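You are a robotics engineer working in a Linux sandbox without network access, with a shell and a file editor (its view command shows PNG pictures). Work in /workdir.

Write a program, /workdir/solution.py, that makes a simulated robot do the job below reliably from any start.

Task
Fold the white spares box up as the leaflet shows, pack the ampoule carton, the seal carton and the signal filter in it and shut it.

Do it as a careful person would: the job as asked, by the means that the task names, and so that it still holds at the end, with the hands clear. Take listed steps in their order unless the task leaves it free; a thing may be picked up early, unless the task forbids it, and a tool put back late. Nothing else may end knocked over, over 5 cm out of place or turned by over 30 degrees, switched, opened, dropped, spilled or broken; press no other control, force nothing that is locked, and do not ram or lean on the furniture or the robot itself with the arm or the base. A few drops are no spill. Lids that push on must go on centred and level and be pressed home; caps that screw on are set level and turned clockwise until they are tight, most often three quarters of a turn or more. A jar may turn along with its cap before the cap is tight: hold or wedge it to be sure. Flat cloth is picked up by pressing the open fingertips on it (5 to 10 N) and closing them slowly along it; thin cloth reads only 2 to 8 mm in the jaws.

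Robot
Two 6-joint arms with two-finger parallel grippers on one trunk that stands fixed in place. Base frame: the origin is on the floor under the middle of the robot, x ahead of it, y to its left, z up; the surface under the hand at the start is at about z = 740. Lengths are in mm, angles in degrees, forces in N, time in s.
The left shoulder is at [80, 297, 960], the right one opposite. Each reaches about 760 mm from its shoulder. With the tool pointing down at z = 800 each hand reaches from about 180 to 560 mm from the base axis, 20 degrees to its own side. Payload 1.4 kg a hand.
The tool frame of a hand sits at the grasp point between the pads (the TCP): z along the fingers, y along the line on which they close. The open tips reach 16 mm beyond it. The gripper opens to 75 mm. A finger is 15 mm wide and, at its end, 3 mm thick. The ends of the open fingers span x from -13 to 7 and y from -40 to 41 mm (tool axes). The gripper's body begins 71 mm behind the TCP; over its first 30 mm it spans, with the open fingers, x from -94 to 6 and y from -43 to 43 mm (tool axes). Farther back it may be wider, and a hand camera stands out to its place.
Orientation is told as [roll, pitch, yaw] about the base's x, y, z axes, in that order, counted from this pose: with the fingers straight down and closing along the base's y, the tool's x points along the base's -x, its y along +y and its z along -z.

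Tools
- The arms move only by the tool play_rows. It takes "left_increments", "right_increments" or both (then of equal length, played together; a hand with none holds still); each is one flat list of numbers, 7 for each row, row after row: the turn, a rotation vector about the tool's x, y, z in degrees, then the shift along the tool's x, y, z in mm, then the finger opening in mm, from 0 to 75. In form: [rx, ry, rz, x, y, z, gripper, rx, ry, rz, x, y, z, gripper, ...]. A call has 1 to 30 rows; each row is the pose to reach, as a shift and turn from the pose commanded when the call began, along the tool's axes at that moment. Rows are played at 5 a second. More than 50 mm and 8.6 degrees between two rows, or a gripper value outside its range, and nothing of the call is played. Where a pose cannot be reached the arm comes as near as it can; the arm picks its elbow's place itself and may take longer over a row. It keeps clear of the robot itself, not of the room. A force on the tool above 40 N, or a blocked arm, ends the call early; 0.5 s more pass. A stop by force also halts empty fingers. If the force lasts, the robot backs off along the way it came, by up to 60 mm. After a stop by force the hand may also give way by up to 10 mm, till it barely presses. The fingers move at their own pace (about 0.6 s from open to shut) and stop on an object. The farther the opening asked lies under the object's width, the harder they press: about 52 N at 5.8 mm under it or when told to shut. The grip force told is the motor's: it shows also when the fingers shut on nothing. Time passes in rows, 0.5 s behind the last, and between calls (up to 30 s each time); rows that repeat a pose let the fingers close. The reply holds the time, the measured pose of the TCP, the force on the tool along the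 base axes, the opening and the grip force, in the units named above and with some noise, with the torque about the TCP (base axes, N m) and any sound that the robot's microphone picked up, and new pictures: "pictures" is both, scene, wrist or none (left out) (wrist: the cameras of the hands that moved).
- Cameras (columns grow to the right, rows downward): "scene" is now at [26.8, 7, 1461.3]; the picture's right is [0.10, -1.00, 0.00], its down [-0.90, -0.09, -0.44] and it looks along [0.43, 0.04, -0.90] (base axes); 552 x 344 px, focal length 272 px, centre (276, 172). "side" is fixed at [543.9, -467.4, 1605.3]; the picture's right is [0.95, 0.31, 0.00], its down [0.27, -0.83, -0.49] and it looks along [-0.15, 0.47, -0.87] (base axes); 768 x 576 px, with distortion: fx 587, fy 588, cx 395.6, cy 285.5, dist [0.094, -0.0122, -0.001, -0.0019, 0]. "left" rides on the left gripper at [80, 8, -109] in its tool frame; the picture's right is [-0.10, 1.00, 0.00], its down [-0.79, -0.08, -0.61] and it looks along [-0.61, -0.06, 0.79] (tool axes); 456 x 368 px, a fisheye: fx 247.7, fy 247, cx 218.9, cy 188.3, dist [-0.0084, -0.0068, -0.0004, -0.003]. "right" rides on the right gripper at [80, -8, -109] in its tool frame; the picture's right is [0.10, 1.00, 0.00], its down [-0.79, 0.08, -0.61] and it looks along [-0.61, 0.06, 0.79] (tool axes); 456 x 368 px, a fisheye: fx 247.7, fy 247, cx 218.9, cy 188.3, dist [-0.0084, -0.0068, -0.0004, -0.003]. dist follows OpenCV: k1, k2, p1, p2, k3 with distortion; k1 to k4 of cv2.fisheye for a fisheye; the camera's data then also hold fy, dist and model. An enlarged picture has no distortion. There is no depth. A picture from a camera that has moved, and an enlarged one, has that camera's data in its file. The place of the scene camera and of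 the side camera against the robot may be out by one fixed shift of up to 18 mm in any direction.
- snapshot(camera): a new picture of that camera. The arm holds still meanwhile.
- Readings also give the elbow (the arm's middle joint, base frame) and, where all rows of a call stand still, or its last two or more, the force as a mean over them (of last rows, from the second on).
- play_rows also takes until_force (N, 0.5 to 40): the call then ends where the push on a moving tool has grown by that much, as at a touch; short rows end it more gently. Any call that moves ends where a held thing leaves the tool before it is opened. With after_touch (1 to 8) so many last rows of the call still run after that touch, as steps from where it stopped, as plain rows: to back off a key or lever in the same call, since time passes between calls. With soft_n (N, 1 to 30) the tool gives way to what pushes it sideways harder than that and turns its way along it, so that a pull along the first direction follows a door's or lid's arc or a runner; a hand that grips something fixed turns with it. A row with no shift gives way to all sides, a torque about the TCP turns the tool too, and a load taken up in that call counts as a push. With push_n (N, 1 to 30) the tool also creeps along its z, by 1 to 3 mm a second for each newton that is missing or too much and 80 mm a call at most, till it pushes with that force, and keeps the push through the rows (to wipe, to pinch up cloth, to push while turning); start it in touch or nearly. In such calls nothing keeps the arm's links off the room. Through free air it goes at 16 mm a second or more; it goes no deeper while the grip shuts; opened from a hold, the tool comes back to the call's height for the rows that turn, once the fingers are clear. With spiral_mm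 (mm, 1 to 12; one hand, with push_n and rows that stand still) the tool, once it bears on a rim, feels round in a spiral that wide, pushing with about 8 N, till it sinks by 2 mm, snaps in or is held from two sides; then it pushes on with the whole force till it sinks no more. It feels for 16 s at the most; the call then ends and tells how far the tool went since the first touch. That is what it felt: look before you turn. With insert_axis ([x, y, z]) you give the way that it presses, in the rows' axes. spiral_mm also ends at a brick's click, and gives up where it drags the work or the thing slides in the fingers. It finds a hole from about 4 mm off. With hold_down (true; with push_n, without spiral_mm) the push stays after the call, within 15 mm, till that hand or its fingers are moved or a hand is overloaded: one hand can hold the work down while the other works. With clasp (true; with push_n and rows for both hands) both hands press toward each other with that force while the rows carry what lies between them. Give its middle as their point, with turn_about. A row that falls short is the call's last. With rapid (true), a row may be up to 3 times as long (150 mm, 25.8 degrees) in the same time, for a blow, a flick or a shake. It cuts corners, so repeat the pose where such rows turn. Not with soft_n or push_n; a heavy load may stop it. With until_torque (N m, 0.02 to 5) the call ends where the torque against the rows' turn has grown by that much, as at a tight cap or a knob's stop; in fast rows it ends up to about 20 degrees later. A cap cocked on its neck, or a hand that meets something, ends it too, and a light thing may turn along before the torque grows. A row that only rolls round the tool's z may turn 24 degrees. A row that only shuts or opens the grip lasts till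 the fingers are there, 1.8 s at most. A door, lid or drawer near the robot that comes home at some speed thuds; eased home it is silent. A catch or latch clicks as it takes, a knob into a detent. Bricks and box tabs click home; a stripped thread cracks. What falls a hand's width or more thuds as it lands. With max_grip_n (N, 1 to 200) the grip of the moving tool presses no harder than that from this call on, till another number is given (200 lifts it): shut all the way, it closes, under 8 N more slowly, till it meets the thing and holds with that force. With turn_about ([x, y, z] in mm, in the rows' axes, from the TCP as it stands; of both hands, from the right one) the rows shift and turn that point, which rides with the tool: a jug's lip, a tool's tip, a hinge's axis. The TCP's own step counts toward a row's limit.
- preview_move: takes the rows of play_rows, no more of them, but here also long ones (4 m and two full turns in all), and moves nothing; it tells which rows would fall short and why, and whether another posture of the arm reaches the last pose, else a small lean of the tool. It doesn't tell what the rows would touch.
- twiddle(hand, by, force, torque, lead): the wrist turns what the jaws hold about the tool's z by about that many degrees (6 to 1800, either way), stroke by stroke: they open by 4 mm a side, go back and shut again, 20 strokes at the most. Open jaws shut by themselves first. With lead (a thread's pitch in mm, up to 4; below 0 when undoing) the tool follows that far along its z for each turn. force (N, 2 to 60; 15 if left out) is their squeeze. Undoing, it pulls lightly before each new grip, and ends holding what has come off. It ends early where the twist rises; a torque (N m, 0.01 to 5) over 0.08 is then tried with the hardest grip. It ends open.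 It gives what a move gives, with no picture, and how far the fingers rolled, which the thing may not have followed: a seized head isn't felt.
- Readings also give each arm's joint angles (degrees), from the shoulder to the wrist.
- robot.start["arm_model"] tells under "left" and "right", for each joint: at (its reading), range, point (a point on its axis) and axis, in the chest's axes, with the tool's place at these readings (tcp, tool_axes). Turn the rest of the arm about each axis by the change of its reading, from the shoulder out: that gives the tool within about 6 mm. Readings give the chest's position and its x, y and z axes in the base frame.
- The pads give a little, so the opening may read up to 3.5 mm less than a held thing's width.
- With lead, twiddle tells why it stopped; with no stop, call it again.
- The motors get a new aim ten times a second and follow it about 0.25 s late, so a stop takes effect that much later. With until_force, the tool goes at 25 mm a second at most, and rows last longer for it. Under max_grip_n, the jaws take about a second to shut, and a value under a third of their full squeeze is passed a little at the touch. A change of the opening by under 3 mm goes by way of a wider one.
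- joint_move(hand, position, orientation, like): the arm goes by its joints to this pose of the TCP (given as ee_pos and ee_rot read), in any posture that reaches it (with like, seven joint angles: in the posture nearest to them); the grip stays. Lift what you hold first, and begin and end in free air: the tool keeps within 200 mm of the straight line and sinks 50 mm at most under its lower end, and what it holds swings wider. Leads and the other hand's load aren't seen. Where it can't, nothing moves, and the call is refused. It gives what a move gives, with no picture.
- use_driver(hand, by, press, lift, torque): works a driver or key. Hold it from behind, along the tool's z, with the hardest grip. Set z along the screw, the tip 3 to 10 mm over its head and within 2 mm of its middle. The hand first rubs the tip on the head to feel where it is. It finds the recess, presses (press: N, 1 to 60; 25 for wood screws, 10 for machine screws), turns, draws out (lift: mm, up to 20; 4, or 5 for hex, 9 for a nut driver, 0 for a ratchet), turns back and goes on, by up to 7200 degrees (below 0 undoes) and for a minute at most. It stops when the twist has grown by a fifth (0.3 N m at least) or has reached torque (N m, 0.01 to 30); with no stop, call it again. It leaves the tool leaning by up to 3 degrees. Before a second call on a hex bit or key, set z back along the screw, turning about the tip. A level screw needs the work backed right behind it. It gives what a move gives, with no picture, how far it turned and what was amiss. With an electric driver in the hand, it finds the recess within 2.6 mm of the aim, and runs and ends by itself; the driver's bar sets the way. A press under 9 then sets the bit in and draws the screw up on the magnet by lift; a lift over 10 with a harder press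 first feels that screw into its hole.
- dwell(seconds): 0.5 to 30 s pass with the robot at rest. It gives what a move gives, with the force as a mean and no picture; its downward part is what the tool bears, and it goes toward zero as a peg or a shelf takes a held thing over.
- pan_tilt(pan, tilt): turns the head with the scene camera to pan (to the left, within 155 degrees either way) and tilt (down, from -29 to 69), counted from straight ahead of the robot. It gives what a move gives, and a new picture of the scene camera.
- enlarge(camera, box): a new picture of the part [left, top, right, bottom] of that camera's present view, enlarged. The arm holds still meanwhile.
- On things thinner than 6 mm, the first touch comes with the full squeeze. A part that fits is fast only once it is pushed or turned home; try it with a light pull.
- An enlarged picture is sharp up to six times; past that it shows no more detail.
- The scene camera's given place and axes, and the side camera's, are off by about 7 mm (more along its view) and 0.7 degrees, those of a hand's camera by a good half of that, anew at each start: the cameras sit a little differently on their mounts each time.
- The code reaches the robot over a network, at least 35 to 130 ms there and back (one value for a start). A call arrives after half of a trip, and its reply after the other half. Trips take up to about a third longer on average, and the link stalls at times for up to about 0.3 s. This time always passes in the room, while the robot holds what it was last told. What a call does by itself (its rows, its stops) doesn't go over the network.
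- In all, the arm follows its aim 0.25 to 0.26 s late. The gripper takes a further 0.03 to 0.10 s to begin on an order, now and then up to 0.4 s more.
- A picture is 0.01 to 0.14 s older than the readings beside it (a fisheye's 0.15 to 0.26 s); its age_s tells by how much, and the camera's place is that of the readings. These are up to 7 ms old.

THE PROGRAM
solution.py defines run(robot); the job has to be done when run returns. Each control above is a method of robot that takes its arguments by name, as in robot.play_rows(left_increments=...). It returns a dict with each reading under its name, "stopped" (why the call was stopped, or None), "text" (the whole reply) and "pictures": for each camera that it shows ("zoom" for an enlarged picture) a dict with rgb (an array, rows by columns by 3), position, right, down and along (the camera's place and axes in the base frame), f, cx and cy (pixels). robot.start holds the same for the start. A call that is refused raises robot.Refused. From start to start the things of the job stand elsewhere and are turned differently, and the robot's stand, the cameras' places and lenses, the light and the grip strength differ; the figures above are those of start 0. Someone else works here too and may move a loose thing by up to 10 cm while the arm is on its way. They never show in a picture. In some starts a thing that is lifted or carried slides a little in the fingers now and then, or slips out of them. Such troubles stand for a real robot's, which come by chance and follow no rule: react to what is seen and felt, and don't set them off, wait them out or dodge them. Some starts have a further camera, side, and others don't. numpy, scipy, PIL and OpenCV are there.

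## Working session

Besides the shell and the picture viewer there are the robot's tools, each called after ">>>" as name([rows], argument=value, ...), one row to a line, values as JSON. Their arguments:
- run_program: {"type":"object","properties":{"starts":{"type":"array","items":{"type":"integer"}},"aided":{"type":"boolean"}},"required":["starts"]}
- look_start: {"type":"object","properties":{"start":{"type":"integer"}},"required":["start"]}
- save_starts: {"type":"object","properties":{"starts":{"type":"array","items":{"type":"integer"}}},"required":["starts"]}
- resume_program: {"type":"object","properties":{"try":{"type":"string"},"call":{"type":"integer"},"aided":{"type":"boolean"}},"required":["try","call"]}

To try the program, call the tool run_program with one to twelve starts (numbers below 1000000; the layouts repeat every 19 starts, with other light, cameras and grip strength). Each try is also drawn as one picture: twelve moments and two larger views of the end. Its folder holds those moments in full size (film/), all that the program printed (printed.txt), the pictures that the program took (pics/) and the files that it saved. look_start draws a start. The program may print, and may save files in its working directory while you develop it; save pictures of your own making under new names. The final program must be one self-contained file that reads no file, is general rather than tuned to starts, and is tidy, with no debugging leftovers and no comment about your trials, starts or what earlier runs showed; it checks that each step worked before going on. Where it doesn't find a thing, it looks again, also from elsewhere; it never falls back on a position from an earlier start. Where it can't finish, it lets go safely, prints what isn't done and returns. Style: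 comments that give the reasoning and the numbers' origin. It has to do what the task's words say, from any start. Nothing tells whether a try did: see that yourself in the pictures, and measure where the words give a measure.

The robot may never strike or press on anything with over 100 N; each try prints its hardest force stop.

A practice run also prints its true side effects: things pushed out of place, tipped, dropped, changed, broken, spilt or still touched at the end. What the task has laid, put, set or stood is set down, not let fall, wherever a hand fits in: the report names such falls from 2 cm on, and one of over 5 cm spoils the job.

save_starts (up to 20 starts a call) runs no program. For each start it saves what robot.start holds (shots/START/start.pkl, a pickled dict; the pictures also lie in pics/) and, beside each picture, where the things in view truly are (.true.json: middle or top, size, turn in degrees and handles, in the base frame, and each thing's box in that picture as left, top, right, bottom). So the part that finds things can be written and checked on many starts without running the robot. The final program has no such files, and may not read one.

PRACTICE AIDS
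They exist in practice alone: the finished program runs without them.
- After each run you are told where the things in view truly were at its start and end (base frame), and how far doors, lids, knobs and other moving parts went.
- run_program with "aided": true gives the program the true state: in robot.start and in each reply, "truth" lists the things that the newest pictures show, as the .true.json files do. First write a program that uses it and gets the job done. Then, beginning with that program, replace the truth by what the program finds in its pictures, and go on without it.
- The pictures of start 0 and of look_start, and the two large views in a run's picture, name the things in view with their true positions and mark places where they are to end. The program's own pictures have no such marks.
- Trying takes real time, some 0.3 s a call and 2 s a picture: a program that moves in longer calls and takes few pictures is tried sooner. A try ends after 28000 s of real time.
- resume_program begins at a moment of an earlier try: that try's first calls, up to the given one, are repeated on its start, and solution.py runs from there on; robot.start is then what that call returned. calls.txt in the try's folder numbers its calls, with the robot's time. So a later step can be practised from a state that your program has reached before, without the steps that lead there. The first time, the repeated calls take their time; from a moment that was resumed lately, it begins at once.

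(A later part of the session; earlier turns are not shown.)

View /workdir/runs/079_start174/film.png

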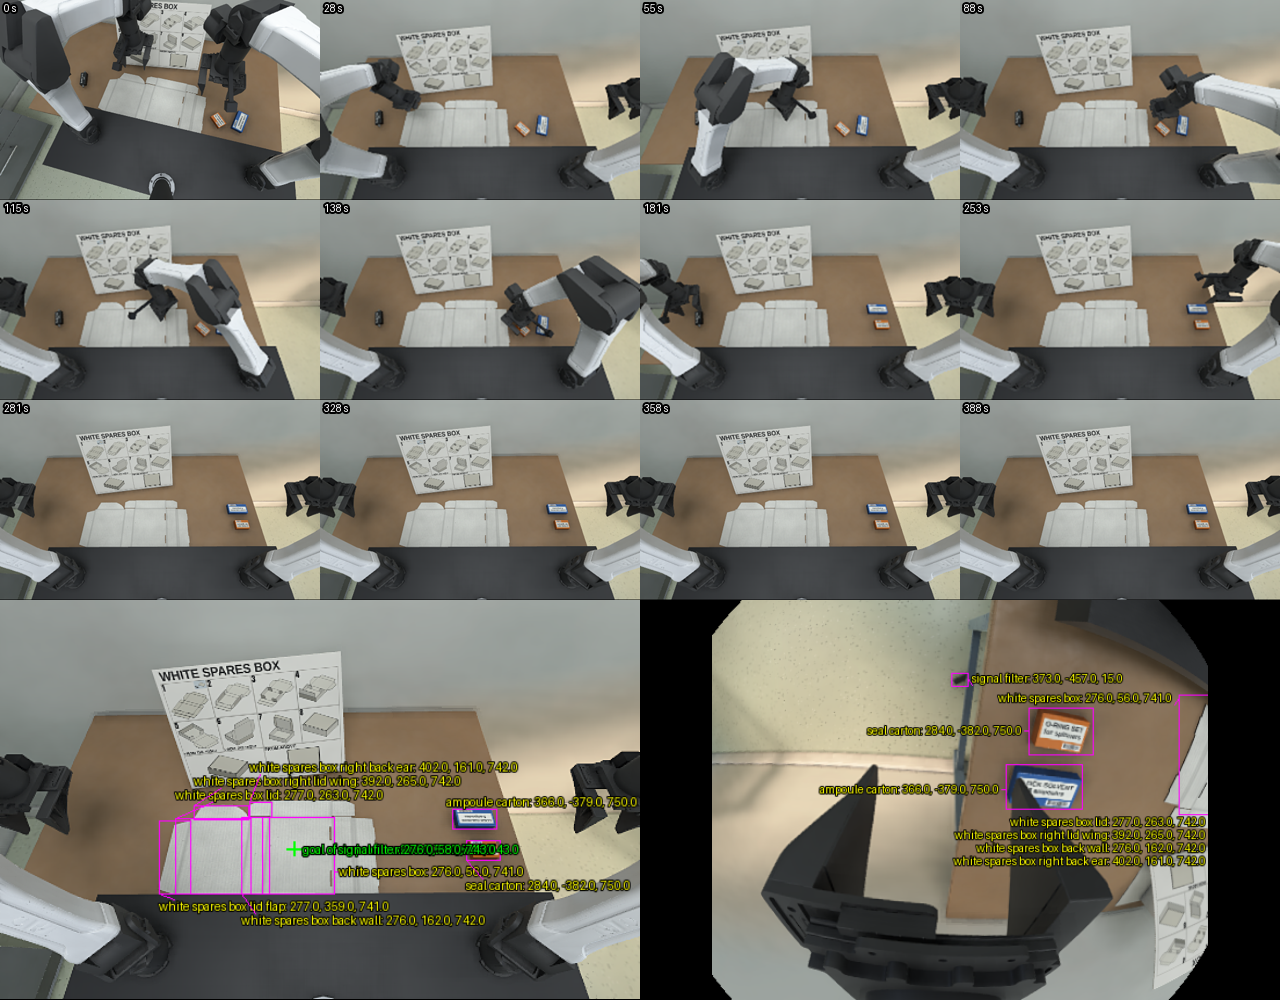

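```bash
cd /workdir; md5sum solution.py; cat src/ORDER; grep -n "class Surroundings" -A95 src/find.py
```

```text
3b9ee72139cee23fad7f38c129888817  solution.py
kin box see arm find job move fold steps dev
73:class Surroundings:
74-    """The table, as far as it shows, and the leaflet: an A3 card that leans back by 26 degrees."""
75-
76-    def __init__(self, view, box):
77-        _, blue, green, shown = table_map(view)
78-        covered = inside(cv2.convexHull(box.edges()[:, :2].astype(np.float32))[:, 0], MAP[..., :2].reshape(-1, 2)).reshape(shown.shape)
79-        # The wood is redder than the card in any light; wall, floor and leaflet are not.
80-        brown = shown & (blue < np.median(blue[covered & shown]) - 0.2) & (green < np.median(green[covered & shown]) - 0.09)
81-        brown = cv2.morphologyEx(brown.astype(np.uint8), cv2.MORPH_OPEN, np.ones((7, 7), np.uint8)).astype(bool)
82-        labels = cv2.connectedComponents((brown | covered).astype(np.uint8))[1]
83-        # The robot's platform may hide the near edge, but there is table under the blank's middle part.
84-        self.table = cv2.convexHull(np.r_[MAP[brown & (labels == labels[covered][0])], box.footing()][:, :2].astype(np.float32))
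85-        # The leaflet's foot: no wood beyond it, wood before it and to both sides.
86-        known = shown & ~cv2.dilate(covered.astype(np.uint8), np.ones((3, 3), np.uint8)).astype(bool)
87-        bare = (0.5 - brown) * known * (MAP[..., 0] > box.o[0])
88-        card = [rectangle(0, 40, -210, 210)]
89-        wood = [rectangle(-24, -3, -210, 210), rectangle(-24, 40, 222, 260), rectangle(-24, 40, -260, -222)]
90-        matches = [(*best_match(bare, stencil(card, yaw), stencil(wood, yaw)), yaw) for yaw in range(-30, 31)]
91-        score, self.foot, yaw = max(matches, key=lambda match: match[0])
92-        self.R = rv([0, 0, yaw])
93-        if DEBUG: print(score)  # DEV
94-        if score < 0.6:
95-            raise Trouble('the leaflet was not found')
96-
97-    def on_table(self, p):
98-        """How far a point lies within the table's edge."""
99-        return cv2.pointPolygonTest(self.table, (float(p[0]), float(p[1])), True)
100-
101-    def off_leaflet(self, points):
102-        """How far the nearest of these points is from the leaflet."""
103-        depth, across, height = ((points - self.foot) @ self.R).T
104-        return np.max([height * sin(26) - depth * cos(26), abs(across) - 210, height - 265], 0).min()
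105-
106-
107-# Length and width, in the order of packing. All three are 20 mm high.
108-ITEMS = {'ampoule carton': (92, 48), 'seal carton': (62, 42), 'signal filter': (94, 30)}
109-ITEM_HEIGHT = 20.0
110-
111-
112-@dataclass
113-class Item:
114-    name: str
115-    p: np.ndarray       # its middle
116-    yaw: float          # of its length
117-    height: float = ITEM_HEIGHT     # or its width, if it has fallen on its side
118-
119-    def outline(self, more=0.0):
120-        """Points round its top, with room for the fingers at its long sides if more is given."""
121-        length, width = ITEMS[self.name]
122-        around = [(x, y) for x in (-1, -0.5, 0, 0.5, 1) for y in (-1, 0, 1)]
123-        points = [(x * length / 2, y * (width / 2 + more * (abs(x) < 0.6)), self.height / 2) for x, y in around]
124-        return self.p + np.array(points) @ rv(UP * self.yaw).T
125-
126-
127-def item_colour(name, bright, blue, green):
128-    """How much of an item's colour there is; 0 is about half way from the table to it.
129-
130-    Blue against red is about 0 for white and black, -0.45 for the table, 0.85 for the blue carton and -1.3 for the orange.
131-    """
132-    if name == 'ampoule carton':
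133-        return blue - 0.3
134-    if name == 'seal carton':
135-        return np.minimum(-0.8 - blue, 2 * (-0.38 - green))
136-    return np.min([np.percentile(bright, 65) - 0.45 - bright, 2 * (blue + 0.22), 0.7 - blue], 0)     # a shadow is dark too, but brown
137-
138-
139-def item_guesses(view, name, around):
140-    """Where the table has most of an item's colour. Its coloured rim is only a pixel wide here, too little for a fit."""
141-    *colours, shown = table_map(view)
142-    score = cv2.GaussianBlur(((item_colour(name, *colours) + 0.1).clip(0) * shown).astype(np.float32), (0, 0), 15 / GRID)
143-    peaks = np.argwhere((score == cv2.dilate(score, np.ones((31, 31), np.uint8))) & (score > 0.01))
144-    places = [MAP[i, j] for i, j in sorted(peaks, key=lambda ij: -score[ij[0], ij[1]])]
145-    return [p for p in places if around.on_table(p) > -10 and around.off_leaflet(p[None]) > 0][:3]
146-
147-
148-def item_shape(view, name, contour, height):
149-    """The item whose outline is most like this patch of the picture, and by how much (mm) they differ."""
150-    ways, yaws, z = np.arange(0, 180, 5), np.arange(0, 180.0)[:, None], TABLE + height / 2
151-    normals = np.column_stack([cos(ways), sin(ways)])
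152-    # A carton's label leaves only a rim of its colour; of the filter only the black body, 70 mm long, counts.
153-    (length, width), contour = ((70, 30), contour) if name == 'signal filter' else (ITEMS[name], cv2.convexHull(contour)[:, 0])
154-    width, rounding = (width, 21) if height == ITEM_HEIGHT else (ITEM_HEIGHT, 15)
155-    outline = view.on_level(contour, z)
156-    corner, sight = outline[:, :2].min(0) - 5, outline.mean(0) - view.p
157-    if not 30 < np.ptp(outline, axis=0).max() < 150:
158-        return np.inf, None
159-    # Rounding the patch off takes away the filter's two sockets, which are dark in some lights and bright in others.
160-    patch = cv2.fillPoly(np.zeros((160, 160), np.uint8), [np.round(outline[:, :2] - corner).astype(np.int32)], 1)
161-    patch = cv2.morphologyEx(patch, cv2.MORPH_OPEN, cv2.getStructuringElement(cv2.MORPH_ELLIPSE, (rounding, rounding)))
162-    if not patch.any():
163-        return np.inf, None
164-    # Seen askew, a block looks like its footprint smeared along the line of sight. Compare the widths in all directions.
165-    reach = (np.argwhere(patch)[:, ::-1] + corner) @ normals.T
166-    middle = np.linalg.lstsq(normals, (reach.max(0) + reach.min(0)) / 2, rcond=None)[0]
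167-    footprint, fits = rounding + (length - rounding) * abs(cos(ways - yaws)) + (width - rounding) * abs(sin(ways - yaws)), []
168-    for lost in (0, 0.6):       # so much of its sides may mirror the table and not show
```

```bash
cd /workdir; cat runs/079_start174/printed.txt | head -80; ls runs/079_start174/pics | head -60; cat ld.py; cat lib.py | head -60
```

```text
Not done: finding things, the sides, the ears, the front wall, the back wall, the wings and the flap, packing, shutting (the signal filter could not be moved).
000_left.json
000_left.png
000_right.json
000_right.png
000_scene.json
000_scene.png
000_side.json
000_side.png
008_scene.json
008_scene.png
009_scene.json
009_scene.png
013_left.json
013_left.png
016_left.json
016_left.png
020_left.json
020_left.png
024_left.json
024_left.png
027_left.json
027_left.png
031_left.json
031_left.png
035_left.json
035_left.png
039_left.json
039_left.png
042_left.json
042_left.png
046_left.json
046_left.png
050_left.json
050_left.png
054_left.json
054_left.png
056_scene.json
056_scene.png
057_zoom.json
057_zoom.png
061_right.json
061_right.png
065_right.json
065_right.png
068_right.json
068_right.png
072_right.json
072_right.png
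076_right.json
076_right.png
079_right.json
079_right.png
083_right.json
083_right.png
087_right.json
087_right.png
090_right.json
090_right.png
094_right.json
094_right.png
import os; os.environ['SRC']='job move fold steps'
exec(open('/workdir/lib.py').read())
def unplain(o):
    if isinstance(o, (list, tuple)): return type(o)(unplain(x) for x in o)
    if isinstance(o, dict):
        d = {k: unplain(x) for k, x in o.items() if k != '__c'}
        if '__c' not in o: return d
        x = object.__new__(globals()[o['__c']]); x.__dict__.update(d); return x
    return o
def load(n,m): return unplain(pickle.load(open(glob.glob('runs/%03d_*'%n)[0]+'/mark_%s.pkl'%m,'rb'))['job'])
import cv2,pickle,sys,glob,time
import os; os.chdir('/workdir')
for f in ['kin','box','see','arm','find']+os.environ.get('SRC','').split(): exec(compile(open(f'src/{f}.py').read(),f,'exec'))
np.set_printoptions(precision=2,suppress=True,linewidth=200)
def draw(view,box,S=2):
    im=view.rgb[...,::-1].copy(); im[view.hidden>0]=im[view.hidden>0]//2+np.uint8([40,0,0])
    im=cv2.resize(im,None,fx=S,fy=S,interpolation=cv2.INTER_CUBIC)
    _,_,px,n,_=visible_edges(view,box)
    if len(px):
        ok=steps(view,px,n,1)[1].max(1)>STEP
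        for p,o in zip(px,ok): cv2.circle(im,tuple(np.round(((p+.5)*S-.5)*16).astype(int).tolist()),16,(0,200,0) if o else (0,0,255),-1,cv2.LINE_AA,4)
    return im
def sheet(ims,cols,name='pics/a.png'):
    h=max(i.shape[0] for i in ims); w=max(i.shape[1] for i in ims)
    ims=[np.pad(i,((0,h-i.shape[0]),(0,w-i.shape[1]),(0,0))) for i in ims]
    while len(ims)%cols: ims.append(ims[0]*0)
    cv2.imwrite(name,np.vstack([np.hstack(ims[i:i+cols]) for i in range(0,len(ims),cols)]))
```

```bash
cd /workdir; sed -n 1,72p src/find.py; sed -n 168,260p src/find.py
```

```text
# ---------------------------------------------------------------- finding things in the scene picture
GRID = 3.0       # mm per cell of the table's map
MAP = np.dstack(np.meshgrid(np.arange(60, 800, GRID), np.arange(-680, 680, GRID), [TABLE], indexing='ij')).reshape(-1, 454, 3)


def logs(view):
    """The picture as logarithms, which take the light's level out: brightness, blue against red, green against red."""
    r, g, b = np.log(view.rgb.astype(np.float32) + 4).transpose(2, 0, 1)
    return np.dstack([(r + g + b) / 3, b - r, g - r])


def table_map(view):
    """The same laid out on the table, and where it shows."""
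    pixel = view.project(MAP + CARD * UP)
    shown = view.shows(pixel.reshape(-1, 2)).reshape(MAP.shape[:2])
    return *sample(cv2.GaussianBlur(logs(view), (0, 0), 0.7), pixel).transpose(2, 0, 1), shown


def stencil(outlines, yaw):
    """Outlines (mm), turned and drawn at the map's scale about the middle of a square."""
    shape = np.zeros((201, 201), np.uint8)
    for outline in outlines:
        cells = np.array(outline) @ rv([0, 0, yaw])[:2, :2].T / GRID + 100
        cv2.fillPoly(shape, [np.round(cells[:, ::-1]).astype(np.int32)], 1)
    return shape


def best_match(image, plus, minus):
    """Where on the map the mean under one stencil most exceeds that under another, and by how much."""
    padded = cv2.copyMakeBorder(image.astype(np.float32), *[100] * 4, cv2.BORDER_CONSTANT, value=0)
    score = cv2.matchTemplate(padded, (plus / plus.sum() - minus / minus.sum()).astype(np.float32), cv2.TM_CCORR)
    return score.max(), MAP[np.unravel_index(score.argmax(), score.shape)]


def whiteness(view):
    """On the map: 0.5 for white card, -0.5 for the table, 0 where it is hidden."""
    bright, blue, _, shown = table_map(view)
    middle = shown & (abs(MAP[..., 1]) < 450) & (MAP[..., 0] > 230) & (MAP[..., 0] < 520)   # table and blank, little else
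    dull, full = np.percentile((bright + blue)[middle], [30, 85])
    return np.where(shown, np.clip((bright + blue - dull) / (full - dull), 0, 1) - 0.5, 0)


def blank_guesses(view):
    """Places of the flat blank, best first: white within its outline and not white just outside."""
    white, guesses = whiteness(view), []
    for yaw in range(0, 360, 3):
        shape = stencil([np.subtract(outline, [0, 70]) for _, _, _, outline in PANELS.values()], yaw)
        score, p = best_match(white, shape, cv2.dilate(shape, np.ones((11, 11), np.uint8)) - shape)
        guesses.append((score, Box(*(p - rv([0, 0, yaw]) @ [0, 70, 0])[:2], yaw)))
    peaks = [g for k, g in enumerate(guesses) if g[0] >= max(guesses[k - 1][0], guesses[(k + 1) % len(guesses)][0])]
    return [box for _, box in sorted(peaks, key=lambda g: -g[0])[:4]]


def find_blank(view):
    """The flat blank in a scene picture, or None. The camera's pose is corrected by it."""
    p, R = view.p, view.R
    for box in blank_guesses(view):
        view.p, view.R = p, R
        fit([view], box, place=(30, 5), reaches=(6, 5, 4, 3, 2, 2))
        shown, due = support(view, box, reach=0.5)
        if due > 200 and shown > 0.8 * due:
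            return box
    view.p, view.R = p, R
    return None


def rectangle(x0, x1, y0, y1):
    return [(x0, y0), (x1, y0), (x1, y1), (x0, y1)]


    for lost in (0, 0.6):       # so much of its sides may mirror the table and not show
        smear = sight[:2] * height / sight[2]
        misses = np.ptp(reach, axis=0) - (1 - lost) * abs(normals @ smear) - footprint
        best = misses.std(1).argmin()
        fits.append((np.hypot(misses[best].std(), misses[best].mean() / 2) + lost,
                     Item(name, np.r_[middle + lost * smear / 2, z], yaws[best, 0], height)))
    return min(fits, key=lambda pair: pair[0])


def find_item(view, name, around, items={}, fallen=False):
    """The patch on the table that has an item's colour and outline, or None. `items` tells where all were last seen.

    Several shades are tried, as lights differ, and several bridges (pixels) over the breaks that labels and letters make.
    """
    colour = item_colour(name, *cv2.GaussianBlur(logs(view), (0, 0), 0.8).transpose(2, 0, 1))
    found = []
    for least, bridge in product((-0.12, 0, 0.12, 0.25, 0.4), (3, 13, 29)):
        mask = cv2.morphologyEx((colour > least).astype(np.uint8), cv2.MORPH_CLOSE, np.ones((bridge, bridge), np.uint8))
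        contours = [c[:, 0] for c in cv2.findContours(mask, cv2.RETR_LIST, cv2.CHAIN_APPROX_NONE)[0]
                    if len(c) > 40 and view.shows(c[:, 0]).mean() > 0.5]
        found += [item_shape(view, name, c, height) for c in contours for height in (ITEM_HEIGHT, ITEMS[name][1])[:1 + fallen]]

    def moved(item):
        return np.linalg.norm(item.p - items.get(name, item).p)

    def possible(item):
        """The robot's platform is as black as the filter, and in a dim light so is the blue carton."""
        return (moved(item) < 120 and item.p[0] > PLATFORM[-1, 0] + 25 and around.on_table(item.p) > -60
                and around.off_leaflet(item.p[None]) > 0
                and view.shows(view.project(item.p + 8 * grid((1, 1), (1, 1), (0, 1)))).all()
                and all(np.linalg.norm(item.p - other.p) > 20 for other in items.values() if other.name != name))

    found = [(miss + moved(item) / 30, item) for miss, item in found if miss < 5 and possible(item)]
    if DEBUG: print('      ', name, [(round(m, 1), *i.p[:2].round()) for m, i in found])  # DEV
    return min(found, key=lambda pair: pair[0])[1] if found else None
DEBUG = False  # DEV
```

```bash
cd /workdir; cat src/move.py
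```

```text
# ---------------------------------------------------------------- moving the box and the items about
HOME = (365.0, -70.0)       # of the base, with the lid to the left: here both hands reach both ends of the blank
SIDES = ['side-', 'side+']


class Mover(Sight):
    def attempt(self, action, done, loose={}, tries=4):
        """Repeat an action till it has worked. After trouble the hands stand clear and the box is found anew."""
        reason = 'it did not come out right'
        for failures in range(tries):
            if done():
                return
            self.wary = min(8 * failures, 16)
            try:
                action()
            except Trouble as trouble:
                reason = str(trouble)
                log('TROUBLE', reason, T())  # DEV
                self.stand_clear()
                self.search(loose)
        if not done():
            raise Trouble(reason)

    def press(self, arm, pose):
        """Set the fingertips down and then take up the pose's push."""
        self.fly(arm, pose.raised(15))
        self.rig.must(arm, *[pose.but(push=part * pose.push) for part in (0, 0, 0.3, 0.65, 1)], speed=60)

    def release(self, arm):
        self.rig.must(arm, arm.goal.raised(3), arm.goal.raised(90))

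    def slide(self, arm, start, end):
        """Press on a thing and draw it along: the pads grip it better (0.55) than the table does (0.35)."""
        self.press(arm, start)
        drag = 0.35 * abs(start.push[2]) * unit(end.p - start.p)
        self.rig.must(arm, start.but(push=start.push + drag), end.but(push=end.push + drag), end, speed=60)
        self.release(arm)

    def roomiest(self, poses, options, least=-np.inf, enough=30):
        """Of the options, the first whose poses have enough room, or else the one with most, and that room."""
        choice = None
        for option in options:
            room = enough
            for stance in poses(*option):
                room = min(room, self.room(*stance))
                if room <= least:
                    break
            else:
                least, choice = room, option
                if room >= enough:
                    break
        return choice, least

    # -- the box
    def fits(self, box):
        """By how much (mm) the box would be on the table and clear of the platform, the leaflet and the loose items."""
        edges = box.edges()[::2]
        corners = [self.around.on_table(p) + 10 for p in box.footing()]
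        beyond = (edges - PLATFORM[-1])[:, ::2]
        platform = beyond[beyond[:, 1] > -30].max(1).min(initial=np.inf) + 10       # all but the raised lid passes under it
        return min(self.around.off_leaflet(edges), platform, *corners, *[apart(edges, item.outline()) for item in self.items.values()])

    def arrange(self, poses, options=((),), at_home=False, turned=0):
        """Bring the box to where the hands have room for poses(box, *option), and return that option."""
        slides = 0
        for _ in range(5):
            option, room = self.roomiest(partial(poses, self.box), options)
            fine = room > self.wary and self.fits(self.box) > -5
            # Only a box with a side to hold it by can be turned, and only if a hand has room at that side.
            turnable, flip = any(self.box.angle[side] > 70 for side in SIDES) and slides < 2, self.box.flip
            origin = Box(HOME[0], flip * HOME[1], 90 - (90 - turned) * flip, self.box.angle) if turnable else self.box
            if fine and (not at_home or self.box.distance(origin) < 45):
                return option
            moves = grid((90, 10), (90, 15), (15 * turnable, 7.5))
            costs = 0.08 * np.linalg.norm(moves * [1, 1, 4], axis=1)        # in mm of room; a degree is worth 4 mm
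            score, target, enough = -np.inf, None, 15 + self.wary
            for cost, move in sorted(zip(costs, map(tuple, moves))):
                if score + cost >= enough:
                    break
                box = origin.moved(*move)
                room = min(enough, self.fits(box) + self.wary)
                if room > score + cost:
                    room = min(room, self.roomiest(partial(poses, box), options, score + cost, enough)[1])
                    if room > score + cost + 1e-6:
                        score, target = room - cost, box
            log('arrange', option and [getattr(o, 'name', o) for o in option], 'fine', fine, 'fits %.0f' % self.fits(self.box), 'target', target.o[:2], target.yaw, 'score %.0f' % score)  # DEV
            if self.box.distance(target) < (30 if fine else 8):
                return option
            slides += not self.move_box(target)
        option, room = self.roomiest(partial(poses, self.box), options)
        if room < -10:
            raise Trouble('the box could not be brought within reach')
        return option

    def move_box(self, target):
        """Draw the box to another place: by a side if one stands, else by pressing on the base. Tells whether by a side."""
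        def by_side(box, side, v, turned):
            return Pose(box(101.5 * np.sign(PANELS[side][1][0]), v, 38), tool_axes(-UP, turned * box.R[:, 1]), 45)

        def by_base(box, u):
            return touching(box(u, 40, CARD), DOWN, 75, push=-12 * UP)

        rig, ends = self.rig, (self.box, target)
        sides = [side for side in SIDES if self.box.angle[side] > 70]
        way, room = self.roomiest(lambda arm, *how: [(arm, by_side(box, *how).raised(up)) for box in ends for up in (0, 50)],
                                  list(product(rig.arms, sides, (-20,) if self.box.angle['back'] > 20 else (20, -20), (-1, 1))))
        if room < -3:
            way, room = self.roomiest(lambda arm, u: [(arm, by_base(box, u)) for box in ends], list(product(rig.arms, (0, -40, 40))))
        arm, *how = way
        log('move_box', arm.name, how, 'room %.0f' % room)  # DEV
        self.watch(rig.other(arm), max(ends, key=lambda box: -arm.side * box.o[1])(0, 20, 0))
        if len(how) == 1:
            self.slide(arm, *[by_base(box, *how).but(p=by_base(self.box, *how).p + box.o - self.box.o) for box in ends])
            target = self.box.moved(*(target.o - self.box.o)[:2], 0)
        else:
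            self.fly(arm, by_side(self.box, *how).raised(50))
            self.look(arm)
            start, end = by_side(self.box, *how), by_side(target, *how)
            rig.must(arm, start, start.but(gap=0))
            rig.must(arm, end.but(gap=0).raised(2), end.but(gap=0), speed=80, spin=20)
            rig.must(arm, end, end, end.raised(70))
            target.angle[how[0]] = np.clip(target.angle[how[0]], 80, 91)      # the pads have drawn it upright
        self.box = target
        self.look(arm)
        return len(how) > 1

    # -- the items
    def packed(self, item, clear=-5):
        """Whether an item lies between the box's walls, this far from those that wings and flap come down along."""
        u, v, _ = self.box.local(item.outline()).T
        return self.box.angle['front'] > 70 and abs(u).max() < 100 - clear and -73 + clear < v.min() and v.max() < 83

    def others(self, name):
        return [item.outline() for item in self.items.values() if item.name != name]

    @staticmethod
    def grip_of(item, turned, gap=75):
        """The hand over an item's middle, closing on its long sides, the tips 4 mm above what it lies on."""
        return Pose(item.p + (20 - item.height / 2) * UP, tool_axes(-UP, turned * np.array([cos(item.yaw), sin(item.yaw), 0])), gap)

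    def draw_near(self, item):
        """An item that upright fingers have no room at is drawn to a better place by leaning ones.

        They press on a carton's top. The filter holds to the table better than to them, so they rake it from behind.
        """
        def drawing(arm, tilt, p):
            """Under a hand that leans by over 40 degrees the camera would meet things, so there it is turned aside."""
            out = unit((item.p - arm.points[0]) * [1, 1, 0])
            aside = arm.side * np.cross(UP, out)
            R = tool_axes(sin(tilt) * out - cos(tilt) * UP, -out if tilt <= 40 else aside)
            if not raked(tilt):
                return touching(p + item.height / 2 * UP, R, 0, push=-7 * UP)
            behind = ((item.outline() - item.p) @ out).max() + 8 + 18 * sin(tilt)
            return touching(p + behind * out + (8 - item.height / 2) * UP, R, 0.5 * np.ptp(item.outline() @ aside) * (tilt <= 40))

        def raked(tilt):
            return item.name == 'signal filter' and tilt > 0

        (arm, tilt), room = self.roomiest(lambda arm, tilt: [(arm, drawing(arm, tilt, item.p).raised(up)) for up in (0, 40)],
                                          [(arm, tilt) for tilt in (*range(10, 66, 5), 0, -10, -20) for arm in self.rig.arms], enough=15)
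        log('draw_near', item.name, arm.name, tilt, 'room %.0f' % room)  # DEV
        if room < -20:
            raise Trouble('the %s is out of reach' % item.name)
        self.park(self.rig.other(arm))
        self.fly(arm, drawing(arm, tilt, item.p).but(gap=75).raised(45))
        before, item = item, self.spot(arm, item.name) or self.locate(item.name)
        if np.linalg.norm(item.p - before.p) > 20:      # it has been moved, and the way to reach it has to be chosen anew
            return

        def merit(p):
            there = replace(item, p=p)
            swept = np.r_[item.outline(), there.outline()]
            clear = [apart(swept, thing) for thing in self.others(item.name) + [self.box.edges()]]
            reach = self.roomiest(lambda turned: [(arm, self.grip_of(there, turned).raised(60))], [(1,), (-1,)])[1]
            return (min(*clear, self.around.off_leaflet(there.outline()), 15)
                    + min(reach, self.around.on_table(p) - 50, self.room(arm, drawing(arm, tilt, p)), 30)
                    - 0.03 * np.linalg.norm(p - item.p))

        # Off a rake it would slip sideways, unless that is drawn nearly straight back.
        home = unit((arm.points[0] - item.p) * [1, 1, 0])
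        goal = max((item.p + rv(turn * UP) @ home * (far + 120)
                    for turn, far in grid((25, 12.5) if raked(tilt) else (180, 12), (90, 15))), key=merit)
        beyond = 20 * raked(tilt) * unit(goal - item.p)     # a raked item trails the fingertips
        self.slide(arm, drawing(arm, tilt, item.p), drawing(arm, tilt, goal + beyond))
        self.items[item.name] = replace(item, p=goal)
        self.locate(item.name)

    def carrying_height(self, name, a, b):
        """15 mm of air under a held item, so that it cannot fall far. Over things 25: it may slide 16 mm down in the fingers."""
        top = self.top_between(a, b, but=name)
        return top + ITEM_HEIGHT + (25 if top > TABLE else 15)

    def carry(self, arm, name, pose):
        """Bring a held item to a pose, round the leaflet's corner and nowhere higher than it must be. Tells whether it got there."""
        ways, bulk = arm.ways(arm.goal, pose, 11), np.r_[HAND, grid((50, 25), (35, 35), (0, 1))]
        for way in ways:
            while self.around.off_leaflet(way.p + bulk @ way.R.T) < 15:
                way.p = way.p - 10 * self.around.R[:, 0]
        legs = [(ends, self.carrying_height(name, ends[0].p, ends[1].p)) for ends in zip([arm.goal] + ways, ways + [pose])]
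        path = [arm.eased(end.but(gap=0).raised(height - end.p[2])) for ends, height in legs for end in ends]
        return self.rig.go(arm, *path, pose, speed=110, laden=True)

    def transfer(self, name, places):
        """Take an item up and set it down at the first of these places that the hand has room for."""
        rig, item, width = self.rig, self.items[name], ITEMS[name][1]

        def at(thing):
            return lambda arm, turned: [(arm, self.grip_of(thing, turned).raised(up)) for up in (0, 60)]

        for _ in range(3):      # till the hand is over it: it may have been moved
            grips = [way for way in product(rig.arms, (1, -1)) if self.roomiest(at(item), [way])[1] > 0]
            options = [(*way, place, turned) for place in places for way in grips for turned in (1, -1)]
            way, room = self.roomiest(lambda arm, first, place, second: at(item)(arm, first) + at(place)(arm, second), options, enough=6)
            if room < -6:
                return self.draw_near(item)
            arm, first, place, second = way
            self.park(rig.other(arm))
            self.fly(arm, self.grip_of(item, first).raised(60))
            before, item = item, self.spot(arm, name) or (item if self.packed(item) else None)     # in the box the hand shades it
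            if item is None:
                raise Trouble('the %s is not where it was' % name)
            item.yaw = before.yaw + (item.yaw - before.yaw + 90) % 180 - 90
            if np.linalg.norm(item.p - before.p) < 20 and abs(item.yaw - before.yaw) < 20:
                break
        free = all(apart(item.outline(48 - width / 2), thing) > 0 for thing in self.others(name)) and not self.packed(item)
        grip = self.grip_of(item, first, 75 if free else width + 22)
        rig.must(arm, grip.raised(25), grip.raised(12), speed=80)
        rig.settle(arm)
        rig.must(arm, grip, grip, speed=50)
        rig.must(arm, grip.but(gap=0), grip.but(gap=0), max_grip_n=30)
        hand(self, 'grip ' + name, arm)  # DEV
        if not ITEM_HEIGHT - 5 < arm.gap < width + 5:
            raise Trouble('the %s was missed' % name)
        held, down = arm.gap, self.grip_of(place, second, 0).raised(-2)      # a little too low, so that the soft arm touches down
        arm.trim = np.zeros(3)
        if not self.carry(arm, name, down.raised(12)) and arm.gap > held - 8:       # it must not be let go up here
            place, down = item, grip.but(gap=0).raised(-2)
            rig.travel(arm, down.raised(12), self.carrying_height(name, arm.p, down.p))
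        if arm.gap < held - 8:
            self.fallen.add(name)
            item.p[:2] = arm.p[:2]
            raise Trouble('the %s slipped out' % name)
        rig.settle(arm)
        rig.must(arm, down, down, speed=40)
        hand(self, 'down ' + name, arm)  # DEV
        self.items[name] = place
        opened = down.but(gap=held + 10)
        rig.must(arm, opened, opened, opened.raised(60), opened.raised(65).but(gap=75), opened.raised(65).but(gap=75), max_grip_n=200)
        if self.spot(arm, name) is None:
            self.locate(name)

    def bring(self, name, places, done):
        """Move an item till done(item) holds. After trouble, a slip above all, it is looked for anew."""
        for _ in range(8):
            if done(self.items[name]):
                return
            try:
                self.transfer(name, places())
            except Trouble as trouble:
                log('TROUBLE', trouble, T())  # DEV
                self.stand_clear()
                self.search({})
                self.locate(name)
        if not done(self.items[name]):
            raise Trouble('the %s could not be moved' % name)

    def clear_table(self):
        """Lay the items aside that the blank or a hand would sweep over: from 255 mm before the base to 370 behind it.

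        As far as there is room they all go before it. From behind they would have to be carried high over the raised lid.
        """
        flip, z = self.box.flip, TABLE + ITEM_HEIGHT / 2

        def aside(end, item, margin=0):
            return (end * (flip * item.outline()[:, 1] - HOME[1])).min() > margin + (370 if end > 0 else 255)

        def free(arm, spots):
            return [spot for spot in spots if all(apart(spot.outline(18), thing) > 12 for thing in self.others(spot.name))
                    and min(map(self.around.on_table, spot.outline())) > 25
                    and self.roomiest(lambda turned: [(arm, self.grip_of(spot, turned).raised(up)) for up in (0, 60)], [(1,), (-1,)], 6)[0]]

        def places(name, end):
            """Those next to the robot first, to leave room. The last are on the blank, where one hand can pass an item to the other."""
            arm, item = self.rig.arms[end * flip < 0], self.items[name]
            spots = [Item(name, np.array([x, arm.side * y, z]), yaw)
                     for x in range(270, 531, 20) for y in range(365, 566, 20) for yaw in (90, 0)]
            spots = free(arm, [spot for spot in spots if aside(end, spot, 12) and apart(spot.outline(20), self.box.edges()) > 20])
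            spots.sort(key=lambda spot: spot.outline()[:, 0].max() + 0.3 * np.linalg.norm(spot.p - item.p))
            return spots and spots + free(arm, [Item(name, np.array([x, 0, z + CARD]), yaw)
                                                for x in (350, 380, 320, 410) for yaw in (0, 90)])

        for name in ITEMS:
            self.locate(name)
        # A far one is drawn through the near ones' places.
        for name in sorted(ITEMS, key=lambda name: (flip * self.items[name].p[1] > 0, self.items[name].p[0])):
            end = -1 if aside(-1, self.items[name]) or places(name, -1) else 1
            self.bring(name, partial(places, name, end), partial(aside, end))
```

```bash
cd /workdir; cat src/job.py; sed -n 1,70p src/steps.py
```

```text
# ---------------------------------------------------------------- seeing where things are
# Wrist roll (toward the other arm), lean to the side, lean ahead, height: wide turns make each joint's zero show.
SURVEY_POSES = [(0, 0, 0, 170), (-35, -22, 12, 110), (-70, 15, -15, 90), (-105, -20, 0, 130), (-135, 18, 15, 80),
                (-90, 25, 18, 60), (-60, -28, -12, 60), (-20, 26, -10, 110), (20, -25, 0, 70), (55, 20, 14, 90),
                (70, -15, -15, 120), (10, 0, 18, 50)]


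class Sight:
    """What the robot knows of the box and what is around it, and how it looks."""

    def __init__(self, robot):
        self.rig = Rig(robot)
        self.box = self.around = self.scene = None
        self.scene_error = np.zeros(3), np.eye(3)
        self.items, self.fallen = {}, set()
        self.wary = 0       # more room (mm) that the hands ask for after a step has gone wrong

    # -- room for the hands
    def room(self, arm, pose, beside=None):
        """By how much (mm) a pose is within the arm's reach and clear of the platform, the leaflet and the other hand's pose."""
        q, spare = arm.joints(pose)
        slack = np.minimum(q - arm.limits[:, 0], arm.limits[:, 1] - q).min()
        p, R = arm.chain(q)[:2]
        points = p + HAND @ R.T
        off = (p + GUARDED @ R.T)[:, ::2] - GUARDED_EDGE
        platform = min((points - PLATFORM[-1])[:, ::2].max(1).min() - 6, (np.hypot(*off.clip(0).T) + off.max(1).clip(max=0)).min() - 26)
        tips = np.array([[0, side * (pose.gap / 2 + 3), 16] for side in (-1, 1)])
        leaflet = self.around.off_leaflet(pose.p + np.r_[HAND, tips] @ pose.R.T)
        room = min(spare - 10, 3 * slack, platform, arm.off_foot(p, R), leaflet)      # a degree of a joint is worth about 3 mm
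        if pose.push[2] < 0:    # there must be table under a push, and the wrist counts as blocked from 3 N m on
            room = min(room, self.around.on_table(pose.p + pose.R @ pose.at), 20 * (3 - abs(arm.torques(q, pose.push, pose.at)[0][3])))
        if beside is not None:      # the robot's guard stops the arms with their axes about 140 mm apart
            room = min(room, cdist(arm.forearm(pose), self.rig.other(arm).forearm(beside)).min() - 155)
        return room

    def top_between(self, a, b, but=None):
        """The height that a fingertip must keep between two places. Beyond 65 mm aside only the hand's body can strike."""
        if self.box is None:
            return TABLE + 50
        points = np.vstack([self.box.edges()] + [item.outline() for name, item in self.items.items() if name != but])
        way, offset = (b - a)[:2], (points - a)[:, :2]
        aside = np.linalg.norm(offset - np.clip(offset @ way / (way @ way + 1), 0, 1)[:, None] * way, axis=1)
        return max(TABLE, (points[:, 2] - np.interp(aside, [65, 75, 130, 140], [0, 55, 55, 300])).max())

    def fly(self, arm, pose):
        """An empty hand, over everything, to a pose in free air."""
        self.rig.travel(arm, pose, max(self.top_between(arm.goal.p, pose.p) + 50, TABLE + 100))

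    def park(self, *arms):
        for arm in arms or self.rig.arms:
            if not arm.in_step or np.linalg.norm(arm.goal.p - arm.park().p) > 1:
                self.fly(arm, arm.park())

    def withdraw(self, arm, back=8):
        """After a stop: open, draw back along the fingers, stand the hand upright and lift it."""
        arm.trim = np.zeros(3)
        drawn = Pose(arm.p - back * arm.R[:, 2], arm.R, min(75, arm.gap + 40))
        upright = Pose(drawn.p + 20 * UP, tool_axes(-UP, arm.R[:, 0]), drawn.gap)
        self.rig.go(arm, Pose(arm.p, arm.R, drawn.gap), drawn, upright, max_grip_n=200)
        self.rig.travel(arm, arm.goal.raised(50), 0)

    def stand_clear(self):
        """From wherever the hands are: let go and park them, the upper first. One may be in the other's way, so each has two tries."""
        for arm in sorted(self.rig.arms, key=lambda arm: -arm.p[2]) * 2:
            with suppress(Trouble):
                if arm.p[2] < TABLE + 175 and np.linalg.norm(arm.p - arm.park().p) > 30 or not arm.in_step:
                    self.withdraw(arm, np.interp(-arm.R[2, 2], [cos(45), cos(20)], [130, 8]))
                self.park(arm)

    def watch(self, arm, point):
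        """Stand a hand aside, with its camera looking at a point where the other hand is to work."""
        R = tool_axes([0.25, -arm.side, -0.6], UP)
        poses = [Pose(np.array([x, point[1] + arm.side * aside, TABLE + 170]), R, 75) for aside in (340, 300) for x in (300, 340)]
        pose = next((pose for pose in poses if self.room(arm, pose) > 5), arm.park())
        if np.linalg.norm(pose.p - arm.goal.p) > 30:
            self.fly(arm, pose)

    # -- the first look round
    def scene_view(self, point=None, width=0):
        """A picture of the scene camera, or one enlarged to this width (mm) around a point."""
        if point is None:
            view = View(self.rig.call('snapshot', camera='scene')['pictures']['scene'], (2, 0.15))
        else:
            middle, half = self.scene.project(point), np.array([0.5, 0.33]) * width * self.scene.f / np.linalg.norm(point - self.scene.p)
            size = self.scene.rgb.shape[1::-1]
            corners = np.r_[middle - half, middle + half].clip(0, size * 2).astype(int).tolist()
            view = View(self.rig.call('enlarge', camera='scene', box=corners)['pictures']['zoom'], (2, 0.15))
        view.p, view.R = view.p + self.scene_error[0], self.scene_error[1] @ view.R
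        return self.rig.covered(view, 3)

    def survey(self):
        """Find the blank, the table and the leaflet. The blank, whose size is known, sets the scene camera right."""
        self.park()
        for pan, tilt in ((0, 62), (0, 55), (12, 60), (-12, 60)):
            self.rig.call('pan_tilt', pan=pan, tilt=tilt)
            self.scene = view = self.scene_view()
            p, R, view.doubt = view.p, view.R, (12, 0.7)
            box = find_blank(view)
            if box is not None:
                with suppress(Trouble):
                    self.around, self.box = Surroundings(view, box), box
                    self.scene_error = view.p - p, view.R @ R.T
                    log('survey', box.o, box.yaw, 'leaflet', self.around.foot, 'edge', self.around.table[:, 0, 0].min(), T())  # DEV
                    return
        raise Trouble('the blank and the leaflet were not found')

    def sighting(self, arm, roll, aside, ahead, height, spread):
        """Where the hand's camera truly is in one pose, by a picture of the flat blank. None if that cannot be told."""
        outline = self.box.edges()[EDGE_BEYOND < 0][::3]
        R = rv([arm.side * aside, ahead, 0]) @ rv([0, 0, arm.side * roll]) @ DOWN
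        choices = [Pose(np.array([x, arm.side * y, TABLE + height]), R, 0) for x in (270, 310, 350, 390) for y in range(-120, 301, 60)]

        def in_view(pose):
            p, axes = arm.camera(pose.p, pose.R, arm.error)
            d = (outline - p) @ axes
            return np.sum((abs(d[:, 0]) < 0.9 * d[:, 2]) & (abs(d[:, 1] + 0.15 * d[:, 2]) < 0.6 * d[:, 2]))

        pose = next((pose for pose in sorted(choices, key=in_view, reverse=True) if self.room(arm, pose) > 15), None)
        if pose is None:
            return None
        self.rig.travel(arm, pose, TABLE + 60)
        self.rig.rest()
        view = self.rig.hand_view(arm, (25, 4), margin=10)
        with suppress(ValueError):      # no edge in view
            aim(view, self.box, spread)
            information = fit([view], self.box, reaches=(20, 14, 10, 6, 4, 3, 2, 2))
            shown, due = support(view, self.box, reach=0.5)
            if due > 80 and shown > 0.7 * due:      # where the blank juts out over the pale floor, its edges do not show
                return arm.q, arm.weight, view.p, view.R, information

    def calibrate(self, arm):
        """Learn an arm's errors. That holds only if the blank lay still meanwhile."""
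        for _ in range(3):
            sightings, arm.error = [], np.zeros(len(UNKNOWN))
            for pose in SURVEY_POSES:
                sighting = self.sighting(arm, *pose, spread=6 if len(sightings) > 3 else 13)
                if sighting is not None:
                    sightings.append(sighting)
                    arm.calibrate(sightings)
            log('cal', arm.name, len(sightings), 't%.0f' % Count.clock, T())  # DEV
            self.park(arm)
            before = self.box
            self.search({})
            if self.box.distance(before) < 6 and len(sightings) >= 7:
                return
        raise Trouble('the %s arm could not be calibrated' % arm.name)

    # -- keeping track of the box
    def match(self, views, loose):
        """Fit the box to these views. It may have slid by 3 cm under the hands."""
        keep(self, views, loose)  # DEV
        box = likeliest(views, self.box, loose, 32, 6)
        folds = {name: 2 for name in NAMES[1:] if abs(box.angle[name]) > 3} | dict.fromkeys(loose, 6)
        fit(views, box, place=(4, 1.5), tilt=(0.8, 0.2), folds=folds, reaches=(7, 5, 3, 2, 2))
        seen(box, views)  # DEV
        counts = [np.sum([support(view, box, only, 1) for view in views], 0) for only in (None, ~moving_with(loose))]
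        if not any(due > 50 and shown > 0.5 * due for shown, due in counts):
            raise Trouble('the box is not where it was thought to be')
        self.box = box

    def look(self, arm, loose={}):
        """Bring the box's place and creases up to date, for the sake of one hand."""
        rig = self.rig
        rig.rest()
        # What error this arm has left is put on the box, so that it cancels when the hand reaches for it.
        self.match([rig.hand_view(arm, (0.3, 0.1)), rig.hand_view(rig.other(arm), (3, 0.5)),
                    self.scene_view(self.box(0, 50, 30), 620)], loose)

    def search(self, loose):
        """Find the box anew: someone may have moved it by 10 cm. First with the arms out of the way, then with their cameras too."""
        before = self.box
        for helpers in ([], self.rig.arms):
            self.box = before
            for arm in helpers:
                self.watch(arm, before(0, 50, 0))
                self.rig.rest()
            whole, aside = self.scene_view(), [self.rig.hand_view(arm, (3, 0.5)) for arm in helpers]
            for _ in range(3):
                self.box = likeliest([whole] + aside, self.box, loose, 120, 24)
                with suppress(Trouble):
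                    close = self.scene_view(self.box(0, 50, 30), 700)
                    close.doubt = (0, 0)
                    return self.match([close] + aside, loose)
        raise Trouble('the box was not found')

    # -- finding the items
    def note(self, view, name):
        """An item as a view shows it, or None."""
        item = find_item(view, name, self.around, self.items, name in self.fallen)
        if item is not None:
            self.items[name] = item
            noted(item)  # DEV
        return item

    def spot(self, arm, name):
        self.rig.rest()
        return self.note(self.rig.hand_view(arm, (0, 0)), name)

    def locate(self, name):
        """Find an item: where it was, where the scene picture has its colour, then with each hand from several places."""
        def by_scene(places):
            return any(self.note(self.scene_view(p, 260), name) for p in places)

        def by_hand(arm, places):
            for x, y in places:
                p = np.array([x, arm.side * y, TABLE + 190.0])
                with suppress(Trouble):
                    self.fly(arm, arm.eased(Pose(p, DOWN, 75).raised(max(0, self.top_between(p, p) + 50 - p[2]))))
                    if self.spot(arm, name):
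                        return True
            self.stand_clear()

        self.stand_clear()
        known, corner = [self.items.pop(name).p] if name in self.items else [], [(250, 520)]        # which a parked hand hides
        if not (by_scene(known) or any(by_hand(self.rig.arms[int(y < 0)], [(np.clip(x - 40, 230, 380), abs(y))]) for x, y, _ in known)
                or by_scene(item_guesses(self.scene_view(), name, self.around))
                or any(by_hand(arm, places) for places in (corner, [(230, 430), (350, 360), (230, 230), (350, 180), (230, 40)])
                       for arm in self.rig.arms)):
            raise Trouble('the %s was not found' % name)
        return self.items[name]


# ---------------------------------------------------------------- the leaflet's steps
def across(box, v, h, tilt, gap, finger=0, push=(0, 0), u=0):
    """A hand that closes along v, its camera toward the robot and its wrist tilted toward the lid's end of the box.

    At (v, h) is the fingertip on the lid's side (finger=1) or that on the front's (-1); push is along v and upward.
    """
    R = tool_axes(box.R @ [0, -sin(tilt), -cos(tilt)], -box.flip * box.R[:, 0])
    return touching(box(box.flip * u, v, h), R, gap, [0, box.flip * finger * gap / 2, 16], box.R @ [0, *push])


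def ear_pose(box, arm, name, angle, height, gap):
    """The hand on an ear; at 90 degrees its camera is toward the robot.

    It holds the ear 43 mm out and by its upper edge only, or the finger's broad side would jam between ear and side.
    """
    su, sv = np.sign(PANELS[name][1])
    p = box.copy(**{name: angle}).point(name, su * 141, sv * 121)
    p[2] = TABLE + height
    pose = Pose(p, rv(UP * su * sv * (angle - 90)) @ tool_axes(-UP, -box.flip * box.R[:, 0]), gap)
    # The wrist's roll may not reach to where the swing begins. There the jaws stay a little open and one finger pushes.
    short = arm.overroll(pose, 4) * (angle < 90)
    return pose.rolled(-short).but(gap=max(gap, 10 + abs(short) if abs(short) > 4 else 0))


def lid_grip(box, name, angle, lift=0, gap=0, lean=1):
    """The pads 17 mm deep on a wing or the flap of the raised lid, with that panel at this angle.

    The hand leans in the panel's plane. On a wing it comes over the outer corner, so that the finger's thick part stays
    off the lid till 157 degrees. On the flap it points away from the robot, or the wrist could not follow the swing.
    While the near wing is flat the hand would meet the robot's platform, unless it lifts the lid by some degrees.
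    """
    su, lift = np.sign(PANELS[name][1][0]), lift * np.interp(angle, [0, 45], [1, 0])
    u, v, slant, camera = (su * 128.5, 245.5, -28 * su, -su) if su else (-10 * box.flip, 305, 40 * box.flip, -box.flip)
    bent = box.copy(back=box.angle['back'] + 0.6 * lift, lid=box.angle['lid'] + 0.4 * lift, **{name: angle})
    R = bent.frames()[0][NAMES.index(name)]
    return touching(bent.point(name, u, v), tool_axes(R @ [sin(lean * slant), -cos(lean * slant), 0], camera * R[:, 0]), gap)


class Job(Creaser):
    @property
    def hands(self):
        """The arm at the front wall's end of the box, and that at the lid's."""
        return self.rig.arms[::-self.box.flip]

    def prepare(self):
        self.survey()
        for arm in self.rig.arms:
            self.calibrate(arm)
        self.clear_table()

    def raise_sides(self):
        """First the side that is easier to reach: it is then the handle to move the box by.

        They must rest upright: on a side that leans out the ears stick up, and the inner wall cannot pass them.
        81 degrees will do in the end, as folding the ears draws a side up by some more.
        """
        poses = partial(self.crease_poses, self.box)
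        for side in sorted(SIDES, key=lambda side: -self.roomiest(poses, self.crease_options(side))[1]):
            self.attempt(partial(self.crease, side, 88, 81), lambda: self.box.angle[side] > 81, {side: (0, 110)})

    # -- ears
    def fold_ear(self, arm, name, hold):
        """Take an ear between the pads and swing it to 158 degrees. Held there, it sets so that it rests at about 90."""
        rig, now = self.rig, self.box.angle[name]
        pose = partial(ear_pose, self.box.copy(**{PANELS[name][0]: 88}), arm, name)     # the pads draw the side upright
        rig.must(arm, *[ear_pose(self.box, arm, name, now, height, 55 if now < 45 else 40) for height in (95, 72, 50)])
        rig.must(arm, *[pose(angle, 50, 0) for angle in np.linspace(now, 158, 24)], spin=42)
        hand(self, name, arm)  # DEV
```

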